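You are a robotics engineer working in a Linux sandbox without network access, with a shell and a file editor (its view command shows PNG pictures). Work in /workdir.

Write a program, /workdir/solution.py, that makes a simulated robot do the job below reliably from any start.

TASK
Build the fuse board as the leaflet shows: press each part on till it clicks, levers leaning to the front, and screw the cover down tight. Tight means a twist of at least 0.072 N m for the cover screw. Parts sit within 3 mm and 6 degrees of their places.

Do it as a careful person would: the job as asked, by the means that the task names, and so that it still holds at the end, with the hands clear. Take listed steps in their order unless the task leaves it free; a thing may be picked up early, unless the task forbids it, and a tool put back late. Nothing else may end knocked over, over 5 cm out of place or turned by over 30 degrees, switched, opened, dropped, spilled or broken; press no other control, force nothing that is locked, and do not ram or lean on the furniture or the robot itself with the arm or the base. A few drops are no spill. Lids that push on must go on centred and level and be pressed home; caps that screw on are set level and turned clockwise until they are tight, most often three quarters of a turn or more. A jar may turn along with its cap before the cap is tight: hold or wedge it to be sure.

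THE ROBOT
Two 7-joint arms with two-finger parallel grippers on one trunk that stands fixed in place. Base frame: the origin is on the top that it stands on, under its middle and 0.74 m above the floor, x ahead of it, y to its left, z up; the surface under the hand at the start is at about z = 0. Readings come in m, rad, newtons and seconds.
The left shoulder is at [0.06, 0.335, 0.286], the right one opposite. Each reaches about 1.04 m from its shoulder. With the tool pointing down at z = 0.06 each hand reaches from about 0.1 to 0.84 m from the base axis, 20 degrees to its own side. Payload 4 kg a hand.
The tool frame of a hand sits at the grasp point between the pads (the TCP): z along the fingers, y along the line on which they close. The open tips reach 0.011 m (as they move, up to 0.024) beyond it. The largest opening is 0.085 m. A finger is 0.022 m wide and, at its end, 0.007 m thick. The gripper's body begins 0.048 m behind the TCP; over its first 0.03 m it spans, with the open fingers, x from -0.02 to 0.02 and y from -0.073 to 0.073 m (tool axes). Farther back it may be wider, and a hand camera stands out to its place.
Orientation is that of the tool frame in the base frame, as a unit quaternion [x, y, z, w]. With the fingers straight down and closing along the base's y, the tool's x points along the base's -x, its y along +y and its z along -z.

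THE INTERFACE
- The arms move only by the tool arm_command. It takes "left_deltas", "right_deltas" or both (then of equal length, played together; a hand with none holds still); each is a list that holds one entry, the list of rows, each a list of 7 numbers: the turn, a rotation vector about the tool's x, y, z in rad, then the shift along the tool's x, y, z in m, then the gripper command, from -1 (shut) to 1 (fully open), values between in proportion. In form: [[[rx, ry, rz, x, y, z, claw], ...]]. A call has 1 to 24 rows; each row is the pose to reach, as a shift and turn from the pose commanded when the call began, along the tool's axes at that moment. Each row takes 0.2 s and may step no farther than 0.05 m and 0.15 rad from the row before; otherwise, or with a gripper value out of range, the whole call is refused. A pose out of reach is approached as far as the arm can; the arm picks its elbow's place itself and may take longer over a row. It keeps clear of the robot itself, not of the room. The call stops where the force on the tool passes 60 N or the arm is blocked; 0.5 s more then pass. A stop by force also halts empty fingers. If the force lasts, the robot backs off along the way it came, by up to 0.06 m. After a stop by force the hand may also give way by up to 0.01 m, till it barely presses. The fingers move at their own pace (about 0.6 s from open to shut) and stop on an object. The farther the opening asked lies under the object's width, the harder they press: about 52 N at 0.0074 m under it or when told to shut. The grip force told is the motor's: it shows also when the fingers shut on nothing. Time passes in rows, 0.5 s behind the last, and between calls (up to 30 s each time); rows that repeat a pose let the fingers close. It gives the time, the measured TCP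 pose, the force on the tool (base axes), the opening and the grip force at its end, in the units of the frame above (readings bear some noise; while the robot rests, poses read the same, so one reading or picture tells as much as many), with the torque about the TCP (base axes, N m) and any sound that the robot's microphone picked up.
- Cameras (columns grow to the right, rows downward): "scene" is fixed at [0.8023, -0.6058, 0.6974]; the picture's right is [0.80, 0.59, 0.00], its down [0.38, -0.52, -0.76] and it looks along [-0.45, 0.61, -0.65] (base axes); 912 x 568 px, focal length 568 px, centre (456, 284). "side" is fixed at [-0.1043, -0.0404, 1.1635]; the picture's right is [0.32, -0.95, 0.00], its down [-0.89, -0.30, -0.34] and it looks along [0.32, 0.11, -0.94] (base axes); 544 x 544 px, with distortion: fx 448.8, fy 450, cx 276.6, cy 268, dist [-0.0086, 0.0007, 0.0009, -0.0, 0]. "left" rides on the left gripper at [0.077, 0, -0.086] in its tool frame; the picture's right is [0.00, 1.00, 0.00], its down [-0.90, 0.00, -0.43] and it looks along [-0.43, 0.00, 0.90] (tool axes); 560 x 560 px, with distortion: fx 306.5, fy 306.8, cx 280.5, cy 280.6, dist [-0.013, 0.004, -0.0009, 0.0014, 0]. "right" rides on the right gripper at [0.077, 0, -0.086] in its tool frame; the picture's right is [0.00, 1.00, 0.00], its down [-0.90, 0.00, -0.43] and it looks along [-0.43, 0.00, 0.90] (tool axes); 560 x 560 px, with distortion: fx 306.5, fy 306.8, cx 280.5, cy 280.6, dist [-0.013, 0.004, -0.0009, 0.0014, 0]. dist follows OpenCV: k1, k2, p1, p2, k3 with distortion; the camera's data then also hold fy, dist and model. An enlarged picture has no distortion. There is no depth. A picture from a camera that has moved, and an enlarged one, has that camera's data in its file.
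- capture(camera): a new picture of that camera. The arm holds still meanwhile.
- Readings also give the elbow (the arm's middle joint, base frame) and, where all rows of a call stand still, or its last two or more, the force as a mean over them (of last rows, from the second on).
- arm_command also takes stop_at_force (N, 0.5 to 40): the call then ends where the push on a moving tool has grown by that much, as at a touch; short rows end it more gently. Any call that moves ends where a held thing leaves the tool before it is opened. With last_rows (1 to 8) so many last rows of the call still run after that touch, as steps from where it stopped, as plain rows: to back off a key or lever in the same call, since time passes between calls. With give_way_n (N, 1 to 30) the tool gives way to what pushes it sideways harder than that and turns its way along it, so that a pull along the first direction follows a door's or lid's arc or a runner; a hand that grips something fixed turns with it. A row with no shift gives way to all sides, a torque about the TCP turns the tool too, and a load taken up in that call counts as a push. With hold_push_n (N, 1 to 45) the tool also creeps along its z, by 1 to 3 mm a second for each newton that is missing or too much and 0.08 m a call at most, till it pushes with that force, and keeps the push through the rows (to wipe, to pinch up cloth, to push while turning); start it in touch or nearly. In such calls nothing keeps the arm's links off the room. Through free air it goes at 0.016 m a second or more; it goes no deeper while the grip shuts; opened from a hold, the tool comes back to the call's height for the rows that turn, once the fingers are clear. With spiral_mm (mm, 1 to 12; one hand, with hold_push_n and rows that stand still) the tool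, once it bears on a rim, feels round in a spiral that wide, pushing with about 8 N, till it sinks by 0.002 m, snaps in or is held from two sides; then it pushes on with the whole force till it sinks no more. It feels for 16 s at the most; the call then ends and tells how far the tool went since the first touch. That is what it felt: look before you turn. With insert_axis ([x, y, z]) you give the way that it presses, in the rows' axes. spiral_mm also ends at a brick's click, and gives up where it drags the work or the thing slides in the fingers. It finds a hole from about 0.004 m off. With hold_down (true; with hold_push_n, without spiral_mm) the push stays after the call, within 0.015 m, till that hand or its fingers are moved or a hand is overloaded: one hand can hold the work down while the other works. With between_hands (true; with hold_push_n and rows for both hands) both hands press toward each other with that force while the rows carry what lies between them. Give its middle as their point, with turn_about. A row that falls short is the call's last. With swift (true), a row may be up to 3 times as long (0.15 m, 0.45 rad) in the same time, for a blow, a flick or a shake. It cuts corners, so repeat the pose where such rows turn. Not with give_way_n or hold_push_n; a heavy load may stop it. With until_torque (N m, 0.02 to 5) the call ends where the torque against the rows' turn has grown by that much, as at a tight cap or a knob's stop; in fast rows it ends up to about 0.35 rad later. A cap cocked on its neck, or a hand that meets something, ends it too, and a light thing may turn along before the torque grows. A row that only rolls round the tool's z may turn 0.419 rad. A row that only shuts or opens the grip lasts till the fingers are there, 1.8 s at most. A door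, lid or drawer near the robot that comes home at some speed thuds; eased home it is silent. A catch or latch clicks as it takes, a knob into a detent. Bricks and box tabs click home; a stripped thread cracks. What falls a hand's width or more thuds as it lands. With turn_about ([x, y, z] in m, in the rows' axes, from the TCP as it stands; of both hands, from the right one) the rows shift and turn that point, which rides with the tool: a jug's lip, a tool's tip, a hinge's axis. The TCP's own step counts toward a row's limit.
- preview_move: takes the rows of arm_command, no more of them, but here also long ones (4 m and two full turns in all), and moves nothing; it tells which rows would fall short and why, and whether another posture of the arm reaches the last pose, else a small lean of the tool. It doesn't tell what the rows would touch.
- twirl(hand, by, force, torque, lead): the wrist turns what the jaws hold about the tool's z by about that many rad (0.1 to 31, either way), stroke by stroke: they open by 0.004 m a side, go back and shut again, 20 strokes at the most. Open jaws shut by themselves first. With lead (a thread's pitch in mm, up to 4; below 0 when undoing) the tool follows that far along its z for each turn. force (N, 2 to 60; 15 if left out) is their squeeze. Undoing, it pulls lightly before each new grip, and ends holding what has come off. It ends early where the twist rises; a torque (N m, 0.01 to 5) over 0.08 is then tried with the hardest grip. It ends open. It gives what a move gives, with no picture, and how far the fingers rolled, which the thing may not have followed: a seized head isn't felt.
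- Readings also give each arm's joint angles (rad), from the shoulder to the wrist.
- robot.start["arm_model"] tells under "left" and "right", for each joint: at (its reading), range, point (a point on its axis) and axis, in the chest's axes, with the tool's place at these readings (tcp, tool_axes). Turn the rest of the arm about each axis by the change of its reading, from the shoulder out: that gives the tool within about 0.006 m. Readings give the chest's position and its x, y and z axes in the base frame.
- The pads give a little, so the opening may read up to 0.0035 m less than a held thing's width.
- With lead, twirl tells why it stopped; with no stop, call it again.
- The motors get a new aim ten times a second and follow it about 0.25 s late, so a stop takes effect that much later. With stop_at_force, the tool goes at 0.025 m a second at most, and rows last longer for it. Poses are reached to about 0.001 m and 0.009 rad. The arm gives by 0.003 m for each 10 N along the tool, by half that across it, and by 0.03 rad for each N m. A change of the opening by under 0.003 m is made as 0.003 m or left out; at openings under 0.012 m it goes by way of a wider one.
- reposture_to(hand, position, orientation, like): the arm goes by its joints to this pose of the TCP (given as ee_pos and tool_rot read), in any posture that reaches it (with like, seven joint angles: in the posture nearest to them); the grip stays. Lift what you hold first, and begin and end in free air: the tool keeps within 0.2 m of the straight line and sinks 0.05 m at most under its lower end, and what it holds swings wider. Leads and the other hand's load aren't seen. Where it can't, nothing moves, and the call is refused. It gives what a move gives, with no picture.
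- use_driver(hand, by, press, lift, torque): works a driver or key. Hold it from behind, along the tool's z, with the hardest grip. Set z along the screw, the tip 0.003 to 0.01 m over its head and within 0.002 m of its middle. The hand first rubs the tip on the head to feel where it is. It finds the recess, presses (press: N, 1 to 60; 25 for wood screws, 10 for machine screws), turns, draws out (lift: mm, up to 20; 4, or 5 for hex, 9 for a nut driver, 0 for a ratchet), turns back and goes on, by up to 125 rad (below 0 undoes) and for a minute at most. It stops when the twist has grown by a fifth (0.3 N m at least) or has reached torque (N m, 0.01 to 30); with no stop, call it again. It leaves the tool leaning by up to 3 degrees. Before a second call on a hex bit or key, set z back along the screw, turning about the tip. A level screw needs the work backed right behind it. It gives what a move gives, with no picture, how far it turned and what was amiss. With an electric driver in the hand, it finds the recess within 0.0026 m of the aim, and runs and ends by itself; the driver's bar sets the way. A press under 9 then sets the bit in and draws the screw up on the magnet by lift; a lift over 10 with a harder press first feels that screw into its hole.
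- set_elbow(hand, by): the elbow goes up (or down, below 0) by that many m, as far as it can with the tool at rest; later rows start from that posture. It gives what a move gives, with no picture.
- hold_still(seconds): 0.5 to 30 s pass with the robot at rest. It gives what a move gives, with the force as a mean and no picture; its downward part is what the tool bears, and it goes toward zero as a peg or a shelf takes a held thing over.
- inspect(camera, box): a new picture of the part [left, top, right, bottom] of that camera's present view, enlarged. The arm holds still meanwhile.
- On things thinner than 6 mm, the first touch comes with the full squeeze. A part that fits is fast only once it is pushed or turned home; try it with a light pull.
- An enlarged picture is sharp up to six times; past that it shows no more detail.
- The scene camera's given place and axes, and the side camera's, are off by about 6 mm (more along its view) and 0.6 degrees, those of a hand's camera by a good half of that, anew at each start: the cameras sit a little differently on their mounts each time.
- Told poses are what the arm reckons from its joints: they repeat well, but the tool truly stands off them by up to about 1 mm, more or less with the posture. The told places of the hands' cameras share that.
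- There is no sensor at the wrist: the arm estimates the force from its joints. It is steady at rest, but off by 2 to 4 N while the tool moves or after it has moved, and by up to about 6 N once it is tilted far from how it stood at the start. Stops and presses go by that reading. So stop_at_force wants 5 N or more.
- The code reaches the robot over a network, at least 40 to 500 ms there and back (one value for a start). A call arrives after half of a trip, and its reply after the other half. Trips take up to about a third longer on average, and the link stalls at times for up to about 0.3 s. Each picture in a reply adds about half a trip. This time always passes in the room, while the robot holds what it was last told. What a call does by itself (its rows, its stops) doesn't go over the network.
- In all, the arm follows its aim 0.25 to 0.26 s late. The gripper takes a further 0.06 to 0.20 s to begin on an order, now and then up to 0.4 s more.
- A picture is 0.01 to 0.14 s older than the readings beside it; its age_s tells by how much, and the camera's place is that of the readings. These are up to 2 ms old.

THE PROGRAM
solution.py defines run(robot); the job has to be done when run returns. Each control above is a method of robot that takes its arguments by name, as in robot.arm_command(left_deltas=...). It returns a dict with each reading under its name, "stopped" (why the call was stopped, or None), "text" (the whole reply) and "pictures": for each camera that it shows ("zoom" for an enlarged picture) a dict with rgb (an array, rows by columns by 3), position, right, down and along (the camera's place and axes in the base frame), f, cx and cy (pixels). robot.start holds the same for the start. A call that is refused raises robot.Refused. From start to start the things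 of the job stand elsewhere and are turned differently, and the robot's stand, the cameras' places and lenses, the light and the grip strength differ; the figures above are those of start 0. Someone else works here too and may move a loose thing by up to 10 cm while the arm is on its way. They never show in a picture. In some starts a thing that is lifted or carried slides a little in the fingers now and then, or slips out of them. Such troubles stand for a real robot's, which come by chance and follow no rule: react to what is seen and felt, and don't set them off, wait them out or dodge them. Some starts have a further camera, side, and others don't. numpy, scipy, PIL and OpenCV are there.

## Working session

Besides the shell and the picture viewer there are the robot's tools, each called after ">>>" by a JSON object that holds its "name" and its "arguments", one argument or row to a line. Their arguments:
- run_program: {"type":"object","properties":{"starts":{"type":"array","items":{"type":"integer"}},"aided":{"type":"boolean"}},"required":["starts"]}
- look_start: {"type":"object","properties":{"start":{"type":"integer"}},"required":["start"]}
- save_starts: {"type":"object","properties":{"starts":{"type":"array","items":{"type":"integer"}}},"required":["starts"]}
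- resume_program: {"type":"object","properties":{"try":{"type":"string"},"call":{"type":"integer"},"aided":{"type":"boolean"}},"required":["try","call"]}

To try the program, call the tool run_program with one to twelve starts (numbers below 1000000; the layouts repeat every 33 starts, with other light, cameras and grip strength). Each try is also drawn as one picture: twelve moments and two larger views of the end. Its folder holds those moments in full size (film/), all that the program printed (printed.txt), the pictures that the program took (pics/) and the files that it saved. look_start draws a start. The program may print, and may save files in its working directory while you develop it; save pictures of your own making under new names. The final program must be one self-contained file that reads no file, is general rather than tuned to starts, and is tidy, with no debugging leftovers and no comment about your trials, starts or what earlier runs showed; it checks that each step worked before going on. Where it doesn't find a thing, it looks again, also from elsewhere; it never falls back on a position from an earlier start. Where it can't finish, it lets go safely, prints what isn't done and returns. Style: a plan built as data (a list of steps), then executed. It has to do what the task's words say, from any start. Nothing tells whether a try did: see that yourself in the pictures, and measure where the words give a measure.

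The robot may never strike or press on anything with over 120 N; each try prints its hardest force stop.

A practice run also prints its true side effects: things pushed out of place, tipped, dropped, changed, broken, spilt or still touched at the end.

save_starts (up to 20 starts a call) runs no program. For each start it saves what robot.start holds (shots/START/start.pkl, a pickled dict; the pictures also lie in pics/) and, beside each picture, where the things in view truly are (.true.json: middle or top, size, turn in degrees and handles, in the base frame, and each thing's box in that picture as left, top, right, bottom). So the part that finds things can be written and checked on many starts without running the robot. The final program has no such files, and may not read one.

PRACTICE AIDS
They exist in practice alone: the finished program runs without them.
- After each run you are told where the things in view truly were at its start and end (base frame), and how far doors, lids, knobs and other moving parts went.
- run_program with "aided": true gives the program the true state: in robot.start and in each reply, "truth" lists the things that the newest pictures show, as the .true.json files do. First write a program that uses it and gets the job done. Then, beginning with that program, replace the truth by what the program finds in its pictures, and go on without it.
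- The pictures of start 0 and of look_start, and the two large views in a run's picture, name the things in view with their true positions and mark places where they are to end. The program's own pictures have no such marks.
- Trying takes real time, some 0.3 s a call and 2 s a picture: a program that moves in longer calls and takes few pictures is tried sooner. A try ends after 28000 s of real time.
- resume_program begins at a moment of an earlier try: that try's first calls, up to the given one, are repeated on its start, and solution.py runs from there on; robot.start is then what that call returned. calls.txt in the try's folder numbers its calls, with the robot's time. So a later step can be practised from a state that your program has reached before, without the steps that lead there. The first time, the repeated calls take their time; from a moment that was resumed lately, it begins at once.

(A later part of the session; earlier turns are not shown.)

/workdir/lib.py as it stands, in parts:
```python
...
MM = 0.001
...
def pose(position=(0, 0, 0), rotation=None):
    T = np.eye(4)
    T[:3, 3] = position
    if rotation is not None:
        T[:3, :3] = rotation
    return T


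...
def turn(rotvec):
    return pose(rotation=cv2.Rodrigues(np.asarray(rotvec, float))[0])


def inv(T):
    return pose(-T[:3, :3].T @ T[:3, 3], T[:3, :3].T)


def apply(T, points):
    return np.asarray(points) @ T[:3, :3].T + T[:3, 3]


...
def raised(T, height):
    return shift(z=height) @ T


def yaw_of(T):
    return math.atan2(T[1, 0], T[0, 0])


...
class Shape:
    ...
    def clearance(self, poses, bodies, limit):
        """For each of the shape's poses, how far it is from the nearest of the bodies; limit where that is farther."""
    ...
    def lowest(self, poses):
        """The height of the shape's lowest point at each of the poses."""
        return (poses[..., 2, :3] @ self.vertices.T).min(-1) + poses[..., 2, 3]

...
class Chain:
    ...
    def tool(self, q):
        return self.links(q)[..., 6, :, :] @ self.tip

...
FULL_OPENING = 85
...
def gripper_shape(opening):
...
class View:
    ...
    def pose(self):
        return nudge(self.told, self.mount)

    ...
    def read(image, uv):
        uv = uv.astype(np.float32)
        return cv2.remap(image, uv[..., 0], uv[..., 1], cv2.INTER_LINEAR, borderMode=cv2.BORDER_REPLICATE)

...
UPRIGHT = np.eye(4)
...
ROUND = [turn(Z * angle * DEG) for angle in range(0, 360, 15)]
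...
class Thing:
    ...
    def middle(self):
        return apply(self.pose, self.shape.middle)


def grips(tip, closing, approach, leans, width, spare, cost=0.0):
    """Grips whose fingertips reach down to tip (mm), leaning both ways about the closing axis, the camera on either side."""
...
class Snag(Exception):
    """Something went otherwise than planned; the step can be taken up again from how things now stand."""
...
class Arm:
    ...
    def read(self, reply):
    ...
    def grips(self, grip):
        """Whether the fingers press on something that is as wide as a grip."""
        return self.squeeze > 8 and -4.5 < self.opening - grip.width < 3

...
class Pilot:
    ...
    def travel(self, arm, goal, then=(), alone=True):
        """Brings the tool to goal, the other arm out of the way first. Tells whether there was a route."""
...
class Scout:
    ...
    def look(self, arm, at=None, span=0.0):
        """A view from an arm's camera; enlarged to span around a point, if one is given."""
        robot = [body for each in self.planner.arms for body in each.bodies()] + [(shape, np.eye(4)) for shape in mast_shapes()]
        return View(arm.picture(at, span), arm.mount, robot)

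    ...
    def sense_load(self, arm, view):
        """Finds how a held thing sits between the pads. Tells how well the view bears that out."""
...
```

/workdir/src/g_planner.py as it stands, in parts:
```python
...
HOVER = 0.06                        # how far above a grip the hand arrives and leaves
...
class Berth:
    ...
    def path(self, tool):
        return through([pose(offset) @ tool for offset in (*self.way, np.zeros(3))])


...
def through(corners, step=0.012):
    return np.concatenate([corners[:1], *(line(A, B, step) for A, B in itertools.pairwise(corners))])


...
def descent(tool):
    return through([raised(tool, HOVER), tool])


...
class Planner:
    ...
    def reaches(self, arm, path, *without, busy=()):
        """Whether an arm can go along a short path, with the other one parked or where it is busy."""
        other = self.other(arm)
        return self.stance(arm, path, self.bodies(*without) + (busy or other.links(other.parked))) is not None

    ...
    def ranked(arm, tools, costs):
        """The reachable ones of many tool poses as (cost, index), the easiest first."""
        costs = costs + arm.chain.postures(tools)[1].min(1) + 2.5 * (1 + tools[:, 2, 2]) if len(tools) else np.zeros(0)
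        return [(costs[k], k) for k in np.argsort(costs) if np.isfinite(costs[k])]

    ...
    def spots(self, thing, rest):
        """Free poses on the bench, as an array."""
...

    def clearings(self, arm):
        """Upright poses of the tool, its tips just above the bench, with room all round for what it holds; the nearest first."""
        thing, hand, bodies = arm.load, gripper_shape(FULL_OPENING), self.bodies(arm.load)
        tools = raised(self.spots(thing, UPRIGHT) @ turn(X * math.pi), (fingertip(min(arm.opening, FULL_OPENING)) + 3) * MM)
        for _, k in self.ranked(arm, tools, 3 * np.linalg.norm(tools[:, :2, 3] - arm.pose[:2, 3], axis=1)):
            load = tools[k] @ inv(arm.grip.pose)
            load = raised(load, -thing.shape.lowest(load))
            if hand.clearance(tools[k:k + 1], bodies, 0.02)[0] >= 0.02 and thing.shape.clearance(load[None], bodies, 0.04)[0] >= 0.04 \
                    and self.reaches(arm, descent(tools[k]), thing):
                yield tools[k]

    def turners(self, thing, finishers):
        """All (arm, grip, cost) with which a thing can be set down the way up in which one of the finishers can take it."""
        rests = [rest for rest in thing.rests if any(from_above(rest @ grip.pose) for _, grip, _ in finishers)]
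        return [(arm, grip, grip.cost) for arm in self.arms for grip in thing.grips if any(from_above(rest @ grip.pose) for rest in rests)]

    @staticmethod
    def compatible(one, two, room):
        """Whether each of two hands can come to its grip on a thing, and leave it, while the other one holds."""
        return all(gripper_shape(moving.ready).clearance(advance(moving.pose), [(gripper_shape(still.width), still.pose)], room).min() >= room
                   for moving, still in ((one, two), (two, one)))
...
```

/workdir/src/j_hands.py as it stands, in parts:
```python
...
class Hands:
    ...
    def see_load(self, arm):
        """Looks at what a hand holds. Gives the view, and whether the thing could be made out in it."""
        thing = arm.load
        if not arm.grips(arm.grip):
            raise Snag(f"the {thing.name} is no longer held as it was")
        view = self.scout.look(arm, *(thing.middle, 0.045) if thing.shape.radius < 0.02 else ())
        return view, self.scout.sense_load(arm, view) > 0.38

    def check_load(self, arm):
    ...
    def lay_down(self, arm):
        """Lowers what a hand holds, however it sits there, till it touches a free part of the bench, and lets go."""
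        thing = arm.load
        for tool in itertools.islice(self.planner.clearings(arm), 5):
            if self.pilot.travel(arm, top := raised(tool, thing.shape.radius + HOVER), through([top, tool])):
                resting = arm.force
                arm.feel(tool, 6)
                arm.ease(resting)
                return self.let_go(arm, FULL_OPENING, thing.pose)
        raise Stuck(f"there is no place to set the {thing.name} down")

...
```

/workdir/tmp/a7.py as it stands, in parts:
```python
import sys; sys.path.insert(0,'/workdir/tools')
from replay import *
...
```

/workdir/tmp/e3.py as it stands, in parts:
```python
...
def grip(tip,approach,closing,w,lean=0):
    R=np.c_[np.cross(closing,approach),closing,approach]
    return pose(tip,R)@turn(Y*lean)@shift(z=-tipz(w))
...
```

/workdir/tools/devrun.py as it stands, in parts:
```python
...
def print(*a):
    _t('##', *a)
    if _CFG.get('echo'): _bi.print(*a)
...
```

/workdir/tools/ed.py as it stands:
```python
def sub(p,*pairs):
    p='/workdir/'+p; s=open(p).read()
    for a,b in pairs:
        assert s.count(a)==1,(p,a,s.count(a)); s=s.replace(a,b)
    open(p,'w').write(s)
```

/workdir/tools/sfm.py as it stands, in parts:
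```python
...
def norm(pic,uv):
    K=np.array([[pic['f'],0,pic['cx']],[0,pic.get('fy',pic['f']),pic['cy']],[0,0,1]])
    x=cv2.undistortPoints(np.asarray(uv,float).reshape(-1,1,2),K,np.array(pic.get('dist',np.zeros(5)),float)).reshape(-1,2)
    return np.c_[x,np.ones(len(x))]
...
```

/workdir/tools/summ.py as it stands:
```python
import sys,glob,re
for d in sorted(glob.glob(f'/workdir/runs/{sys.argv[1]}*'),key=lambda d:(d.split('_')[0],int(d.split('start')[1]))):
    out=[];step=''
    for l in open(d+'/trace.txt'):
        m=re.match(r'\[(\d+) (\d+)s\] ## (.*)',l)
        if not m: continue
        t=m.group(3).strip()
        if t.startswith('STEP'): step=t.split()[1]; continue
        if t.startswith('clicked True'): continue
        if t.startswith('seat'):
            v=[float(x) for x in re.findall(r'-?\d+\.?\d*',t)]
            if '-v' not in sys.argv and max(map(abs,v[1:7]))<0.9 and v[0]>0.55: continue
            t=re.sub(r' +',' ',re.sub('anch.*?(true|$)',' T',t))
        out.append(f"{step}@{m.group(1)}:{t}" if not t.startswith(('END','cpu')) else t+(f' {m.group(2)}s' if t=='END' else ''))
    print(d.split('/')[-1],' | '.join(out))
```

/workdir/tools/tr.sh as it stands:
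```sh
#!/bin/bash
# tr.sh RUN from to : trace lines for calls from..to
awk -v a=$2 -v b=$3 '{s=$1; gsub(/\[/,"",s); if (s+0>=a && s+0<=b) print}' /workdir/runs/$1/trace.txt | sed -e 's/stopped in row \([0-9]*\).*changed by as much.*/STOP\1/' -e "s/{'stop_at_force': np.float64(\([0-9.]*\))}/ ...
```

>>> {"name": "resume_program", "arguments": {
  "try": "025_start0",
  "call": 43,
  "aided": true
}}

```text
start 0: the program ran to its end; ended at 140 s after 11 calls; force stops 0; side effects: cu cover is still touched; picture: runs/030_start0/film.png
truly, at the start (base frame, m): fuse board cover middle [0.384, 0.505, 0.025], turned 88.0 degrees; blank module middle [0.442, -0.008, 0.036], turned -65.0 degrees; green breaker middle [0.142, -0.018, 0.041], turned -115.0 degrees; yellow breaker middle [0.206, -0.271, 0.041], turned -95.0 degrees; grey breaker middle [0.24, -0.212, 0.041], turned -66.0 degrees; blue breaker middle [0.255, -0.07, 0.041], turned -110.0 degrees; purple breaker middle [0.279, -0.138, 0.041], turned -84.0 degrees; earth leakage trip middle [0.479, -0.109, 0.018], turned -103.0 degrees; surge module middle [0.431, -0.243, 0.037], turned -104.0 degrees; main isolator middle [0.451, -0.336, 0.018], turned -152.0 degrees; busbar middle [0.157, 0.599, 0.01], turned -113.0 degrees; green terminal bar middle [0.267, -0.368, 0.008], turned -2.0 degrees; blue terminal bar middle [0.016, -0.146, 0.008], turned -44.0 degrees; cover screw middle [0.225, 0.442, 0.016], turned -90.0 degrees; cover screw middle [0.225, 0.398, 0.016], turned -90.0 degrees; green screwdriver middle [0.478, 0.198, 0.015], turned -91.0 degrees
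truly, at the end (base frame, m): fuse board cover middle [0.386, 0.598, 0.063], turned 88.0 degrees; blank module middle [0.442, -0.008, 0.036], turned -65.0 degrees; green breaker middle [0.142, -0.018, 0.041], turned -115.0 degrees; yellow breaker middle [0.206, -0.271, 0.041], turned -95.0 degrees; grey breaker middle [0.24, -0.212, 0.041], turned -66.0 degrees; blue breaker middle [0.255, -0.07, 0.041], turned -110.0 degrees; purple breaker middle [0.279, -0.138, 0.041], turned -84.0 degrees; earth leakage trip middle [0.479, -0.109, 0.018], turned -103.0 degrees; surge module middle [0.431, -0.243, 0.037], turned -104.0 degrees; main isolator middle [0.451, -0.336, 0.018], turned -152.0 degrees; busbar middle [0.157, 0.599, 0.01], turned -113.0 degrees; green terminal bar middle [0.267, -0.368, 0.008], turned -2.0 degrees; blue terminal bar middle [0.016, -0.146, 0.008], turned -44.0 degrees; leaflet middle [0.635, 0.287, 0.133], turned -97.0 degrees; green screwdriver middle [0.478, 0.198, 0.015], turned -91.0 degrees
STUCK there is no place to set the cover down
```

```bash
cd /workdir; W=200 tools/tr.sh 030_start0 40 70
```

```text
[43 0s] ## STEP 13 put on the cover
[44 118s] r mv 11 [599.3 -158.2 332.4] F [-0.3 0.5 -0.5] op 85.1 g 0.1 q [-0.2 0.6 -1. 1.2 0.6 1.3 -0.3]
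[45 121s] r mv 10 [621.9 -446.9 537.1] F [1.1 0.2 -0.2] op 85.1 g 0.0 q [-0.7 0.4 -1. 1. 0.5 1.4 -0.3]
[46 124s] r reposture_to 0 [622.5 -448.1 536.1] F [0.7 -0.1 -1.9] op 85.1 g 0.0 q [-0.2 0.3 -0. 1. 0. 1.3 -0. ]
[47 128s] l mv 11 [414.1 499.1 155.3] F [-1.3 -0.8 1.2] op 74.4 g 0.1 q [0.1 0.4 0.8 2. -0.4 0.8 -0.6]
[48 129s] l mv 2 [393. 506. 118.7] F [-0.3 0.2 1.1] op 74.4 g 0.1
[48 129s] approach 0.2s ('left', 56, 0.0, 0)
[49 129s] look left 0
[49 129s] find 0.3s cover:0.70@[383.2 505.2 25. ]
[50 131s] l mv 1 [393.7 505. 119. ] F [-0.2 -0.2 0.6] op 74.4 g 0.1
[51 135s] l mv 16 saf9 [392.9 504.1 58.5] F [-0.1 -1.3 2.6] op 74.4 g 0.1
[52 137s] l mv 2 [392.9 504.1 58.8] F [-0.7 -0.8 0.7] op 55.7 g 52.0
[53 140s] l mv 5 [392.7 504.1 118.4] F [-0.1 0.2 -4.2] op 55.7 g 51.7
[54 140s] look left 1
[54 140s] in hand 8.8s cover support 0.58 [-9.9 1. 0.1] [0.1 -2.5 0.2]
[54 140s] ## STUCK there is no place to set the cover down
[54 140s] ## cpu 14 wall 33 mem 261
```

View /workdir/runs/030_start0/film.png

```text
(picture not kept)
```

```bash
cd /workdir; cat runs/02[257]*/trace.txt | grep "in hand" | sed 's/.*s \(.*\) support \([0-9.]*\).*/\2 \1/' | awk '{n=$2; a[n]=a[n]" "$1} END{for(k in a) print k, a[k]}' | python -c "
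import sys,numpy as np
for l in sys.stdin:
    w=l.split(); v=np.array(w[1:],float); print(w[0],len(v),np.sort(v)[:8],np.percentile(v,[10,50,90]))"
```

```text
busbar 8 [0.68 0.69 0.71 0.72 0.73 0.73 0.73 0.73] [0.687 0.725 0.73 ]
isolator 25 [0.68 0.69 0.7  0.72 0.72 0.77 0.78 0.78] [0.708 0.82  0.86 ]
left 1 [0.83] [0.83 0.83 0.83]
purple 11 [0.57 0.65 0.76 0.77 0.78 0.81 0.81 0.83] [0.65 0.81 0.85]
grey 5 [0.78 0.79 0.79 0.82 0.83] [0.784 0.79  0.826]
surge 29 [0.72 0.73 0.74 0.75 0.76 0.76 0.78 0.79] [0.748 0.81  0.87 ]
yellow 6 [0.78 0.78 0.78 0.78 0.79 0.83] [0.78 0.78 0.81]
blank 6 [0.73 0.77 0.78 0.8  0.81 0.84] [0.75  0.79  0.825]
cover 4 [0.76 0.8  0.82 0.84] [0.772 0.81  0.834]
earth 14 [0.33 0.47 0.56 0.61 0.65 0.68 0.79 0.79] [0.497 0.79  0.837]
blue 43 [0.63 0.63 0.65 0.65 0.66 0.66 0.67 0.67] [0.66 0.77 0.84]
green 104 [0.25 0.69 0.69 0.71 0.71 0.73 0.73 0.73] [0.76 0.82 0.85]
```

```bash
cd /workdir; cat > tmp/e.py <<'EOF'
import sys; sys.path.insert(0,'/workdir/tools')
from ed import sub
sub('src/j_hands.py',
('''        thing = arm.load
        if not arm.grips(arm.grip):
            raise Snag(f"the {thing.name} is no longer held as it was")
        view = self.scout.look(arm, *(thing.middle, 0.045) if thing.shape.radius < 0.02 else ())
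        return view, self.scout.sense_load(arm, view) > 0.38
''','''        thing, before = arm.load, arm.load.middle
        if not arm.grips(arm.grip):
            raise Snag(f"the {thing.name} is no longer held as it was")
        view = self.scout.look(arm, *(thing.middle, 0.045) if thing.shape.radius < 0.02 else ())
        support = self.scout.sense_load(arm, view)
        return view, support > (0.45 if np.linalg.norm(thing.middle - before) < 4 * MM else 0.62)
'''),
('''            if self.pilot.travel(arm, top := raised(tool, thing.shape.radius + HOVER), through([top, tool])):
''','''            top = raised(tool, thing.shape.radius + HOVER)
            if np.allclose(tool[:2], arm.pose[:2]) or self.pilot.travel(arm, top, through([top, tool])):
'''))
s=open('/workdir/src/g_planner.py').read()
a=s.index('    def clearings'); b=s.index('    def turners')
s=s[:a]+'''    def clearings(self, arm):
        """Poses of the tool, just above the bench, with room all round for what it holds; first the place that it came from."""
        thing, hand, bodies = arm.load, gripper_shape(FULL_OPENING), self.bodies(arm.load)
        tips = gripper_shape(arm.grip.width)
        places = self.spots(thing, UPRIGHT)
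        if thing.seen:
            origin = apply(thing.seen.pose, thing.shape.middle) * (1, 1, 0)
            if np.linalg.norm(thing.middle[:2] - origin[:2]) < 0.03:
                yield raised(arm.pose, 3 * MM - tips.lowest(arm.pose))
            places = np.concatenate([places, pose(origin) @ np.array([turn(Z * yaw_of(thing.seen.pose)) @ spun for spun in ROUND[::6]])])
        tools = raised(places @ turn(X * math.pi), tips.high[2] + 3 * MM)
        ranks = self.ranked(arm, tools, 3 * np.linalg.norm(tools[:, :2, 3] - arm.pose[:2, 3], axis=1))
        for margin, (_, k) in itertools.product((0.04, 0.008), ranks):
            load = tools[k] @ inv(arm.grip.pose)
            load = raised(load, -thing.shape.lowest(load))
            if min(2 * hand.clearance(tools[k:k + 1], bodies, margin)[0], thing.shape.clearance(load[None], bodies, margin)[0]) >= margin:
                if self.reaches(arm, descent(tools[k]), thing):
                    yield tools[k]

'''+s[b:]
open('/workdir/src/g_planner.py','w').write(s)
EOF
python tmp/e.py; python tools/build.py tools/devrun.py
```

```text
(no output)
```

>>> {"name": "resume_program", "arguments": {
  "try": "025_start0",
  "call": 43,
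  "aided": true
}}

```text
start 0: the program ran to its end; ended at 410 s after 186 calls; force stops 1, the hardest at 75 N; side effects: none; picture: runs/031_start0/film.png
truly, at the start (base frame, m): fuse board cover middle [0.384, 0.505, 0.025], turned 88.0 degrees; blank module middle [0.442, -0.008, 0.036], turned -65.0 degrees; green breaker middle [0.142, -0.018, 0.041], turned -115.0 degrees; yellow breaker middle [0.206, -0.271, 0.041], turned -95.0 degrees; grey breaker middle [0.24, -0.212, 0.041], turned -66.0 degrees; blue breaker middle [0.255, -0.07, 0.041], turned -110.0 degrees; purple breaker middle [0.279, -0.138, 0.041], turned -84.0 degrees; earth leakage trip middle [0.479, -0.109, 0.018], turned -103.0 degrees; surge module middle [0.431, -0.243, 0.037], turned -104.0 degrees; main isolator middle [0.451, -0.336, 0.018], turned -152.0 degrees; busbar middle [0.157, 0.599, 0.01], turned -113.0 degrees; green terminal bar middle [0.267, -0.368, 0.008], turned -2.0 degrees; blue terminal bar middle [0.016, -0.146, 0.008], turned -44.0 degrees; cover screw middle [0.225, 0.442, 0.016], turned -90.0 degrees; cover screw middle [0.225, 0.398, 0.016], turned -90.0 degrees; green screwdriver middle [0.478, 0.198, 0.015], turned -91.0 degrees
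truly, at the end (base frame, m): fuse board cover middle [0.317, 0.187, 0.065], turned -90.0 degrees; blank module middle [0.442, -0.008, 0.036], turned -65.0 degrees; green breaker middle [0.142, -0.018, 0.041], turned -115.0 degrees; yellow breaker middle [0.206, -0.271, 0.041], turned -95.0 degrees; grey breaker middle [0.24, -0.212, 0.041], turned -66.0 degrees; blue breaker middle [0.255, -0.07, 0.041], turned -110.0 degrees; purple breaker middle [0.279, -0.138, 0.041], turned -84.0 degrees; earth leakage trip middle [0.479, -0.109, 0.018], turned -103.0 degrees; surge module middle [0.431, -0.243, 0.037], turned -104.0 degrees; main isolator middle [0.451, -0.336, 0.018], turned -152.0 degrees; busbar middle [0.157, 0.599, 0.01], turned -113.0 degrees; green terminal bar middle [0.267, -0.368, 0.008], turned -2.0 degrees; blue terminal bar middle [0.016, -0.146, 0.008], turned -44.0 degrees; cover screw middle [0.151, 0.231, 0.003], turned -149.0 degrees
CRASH
```

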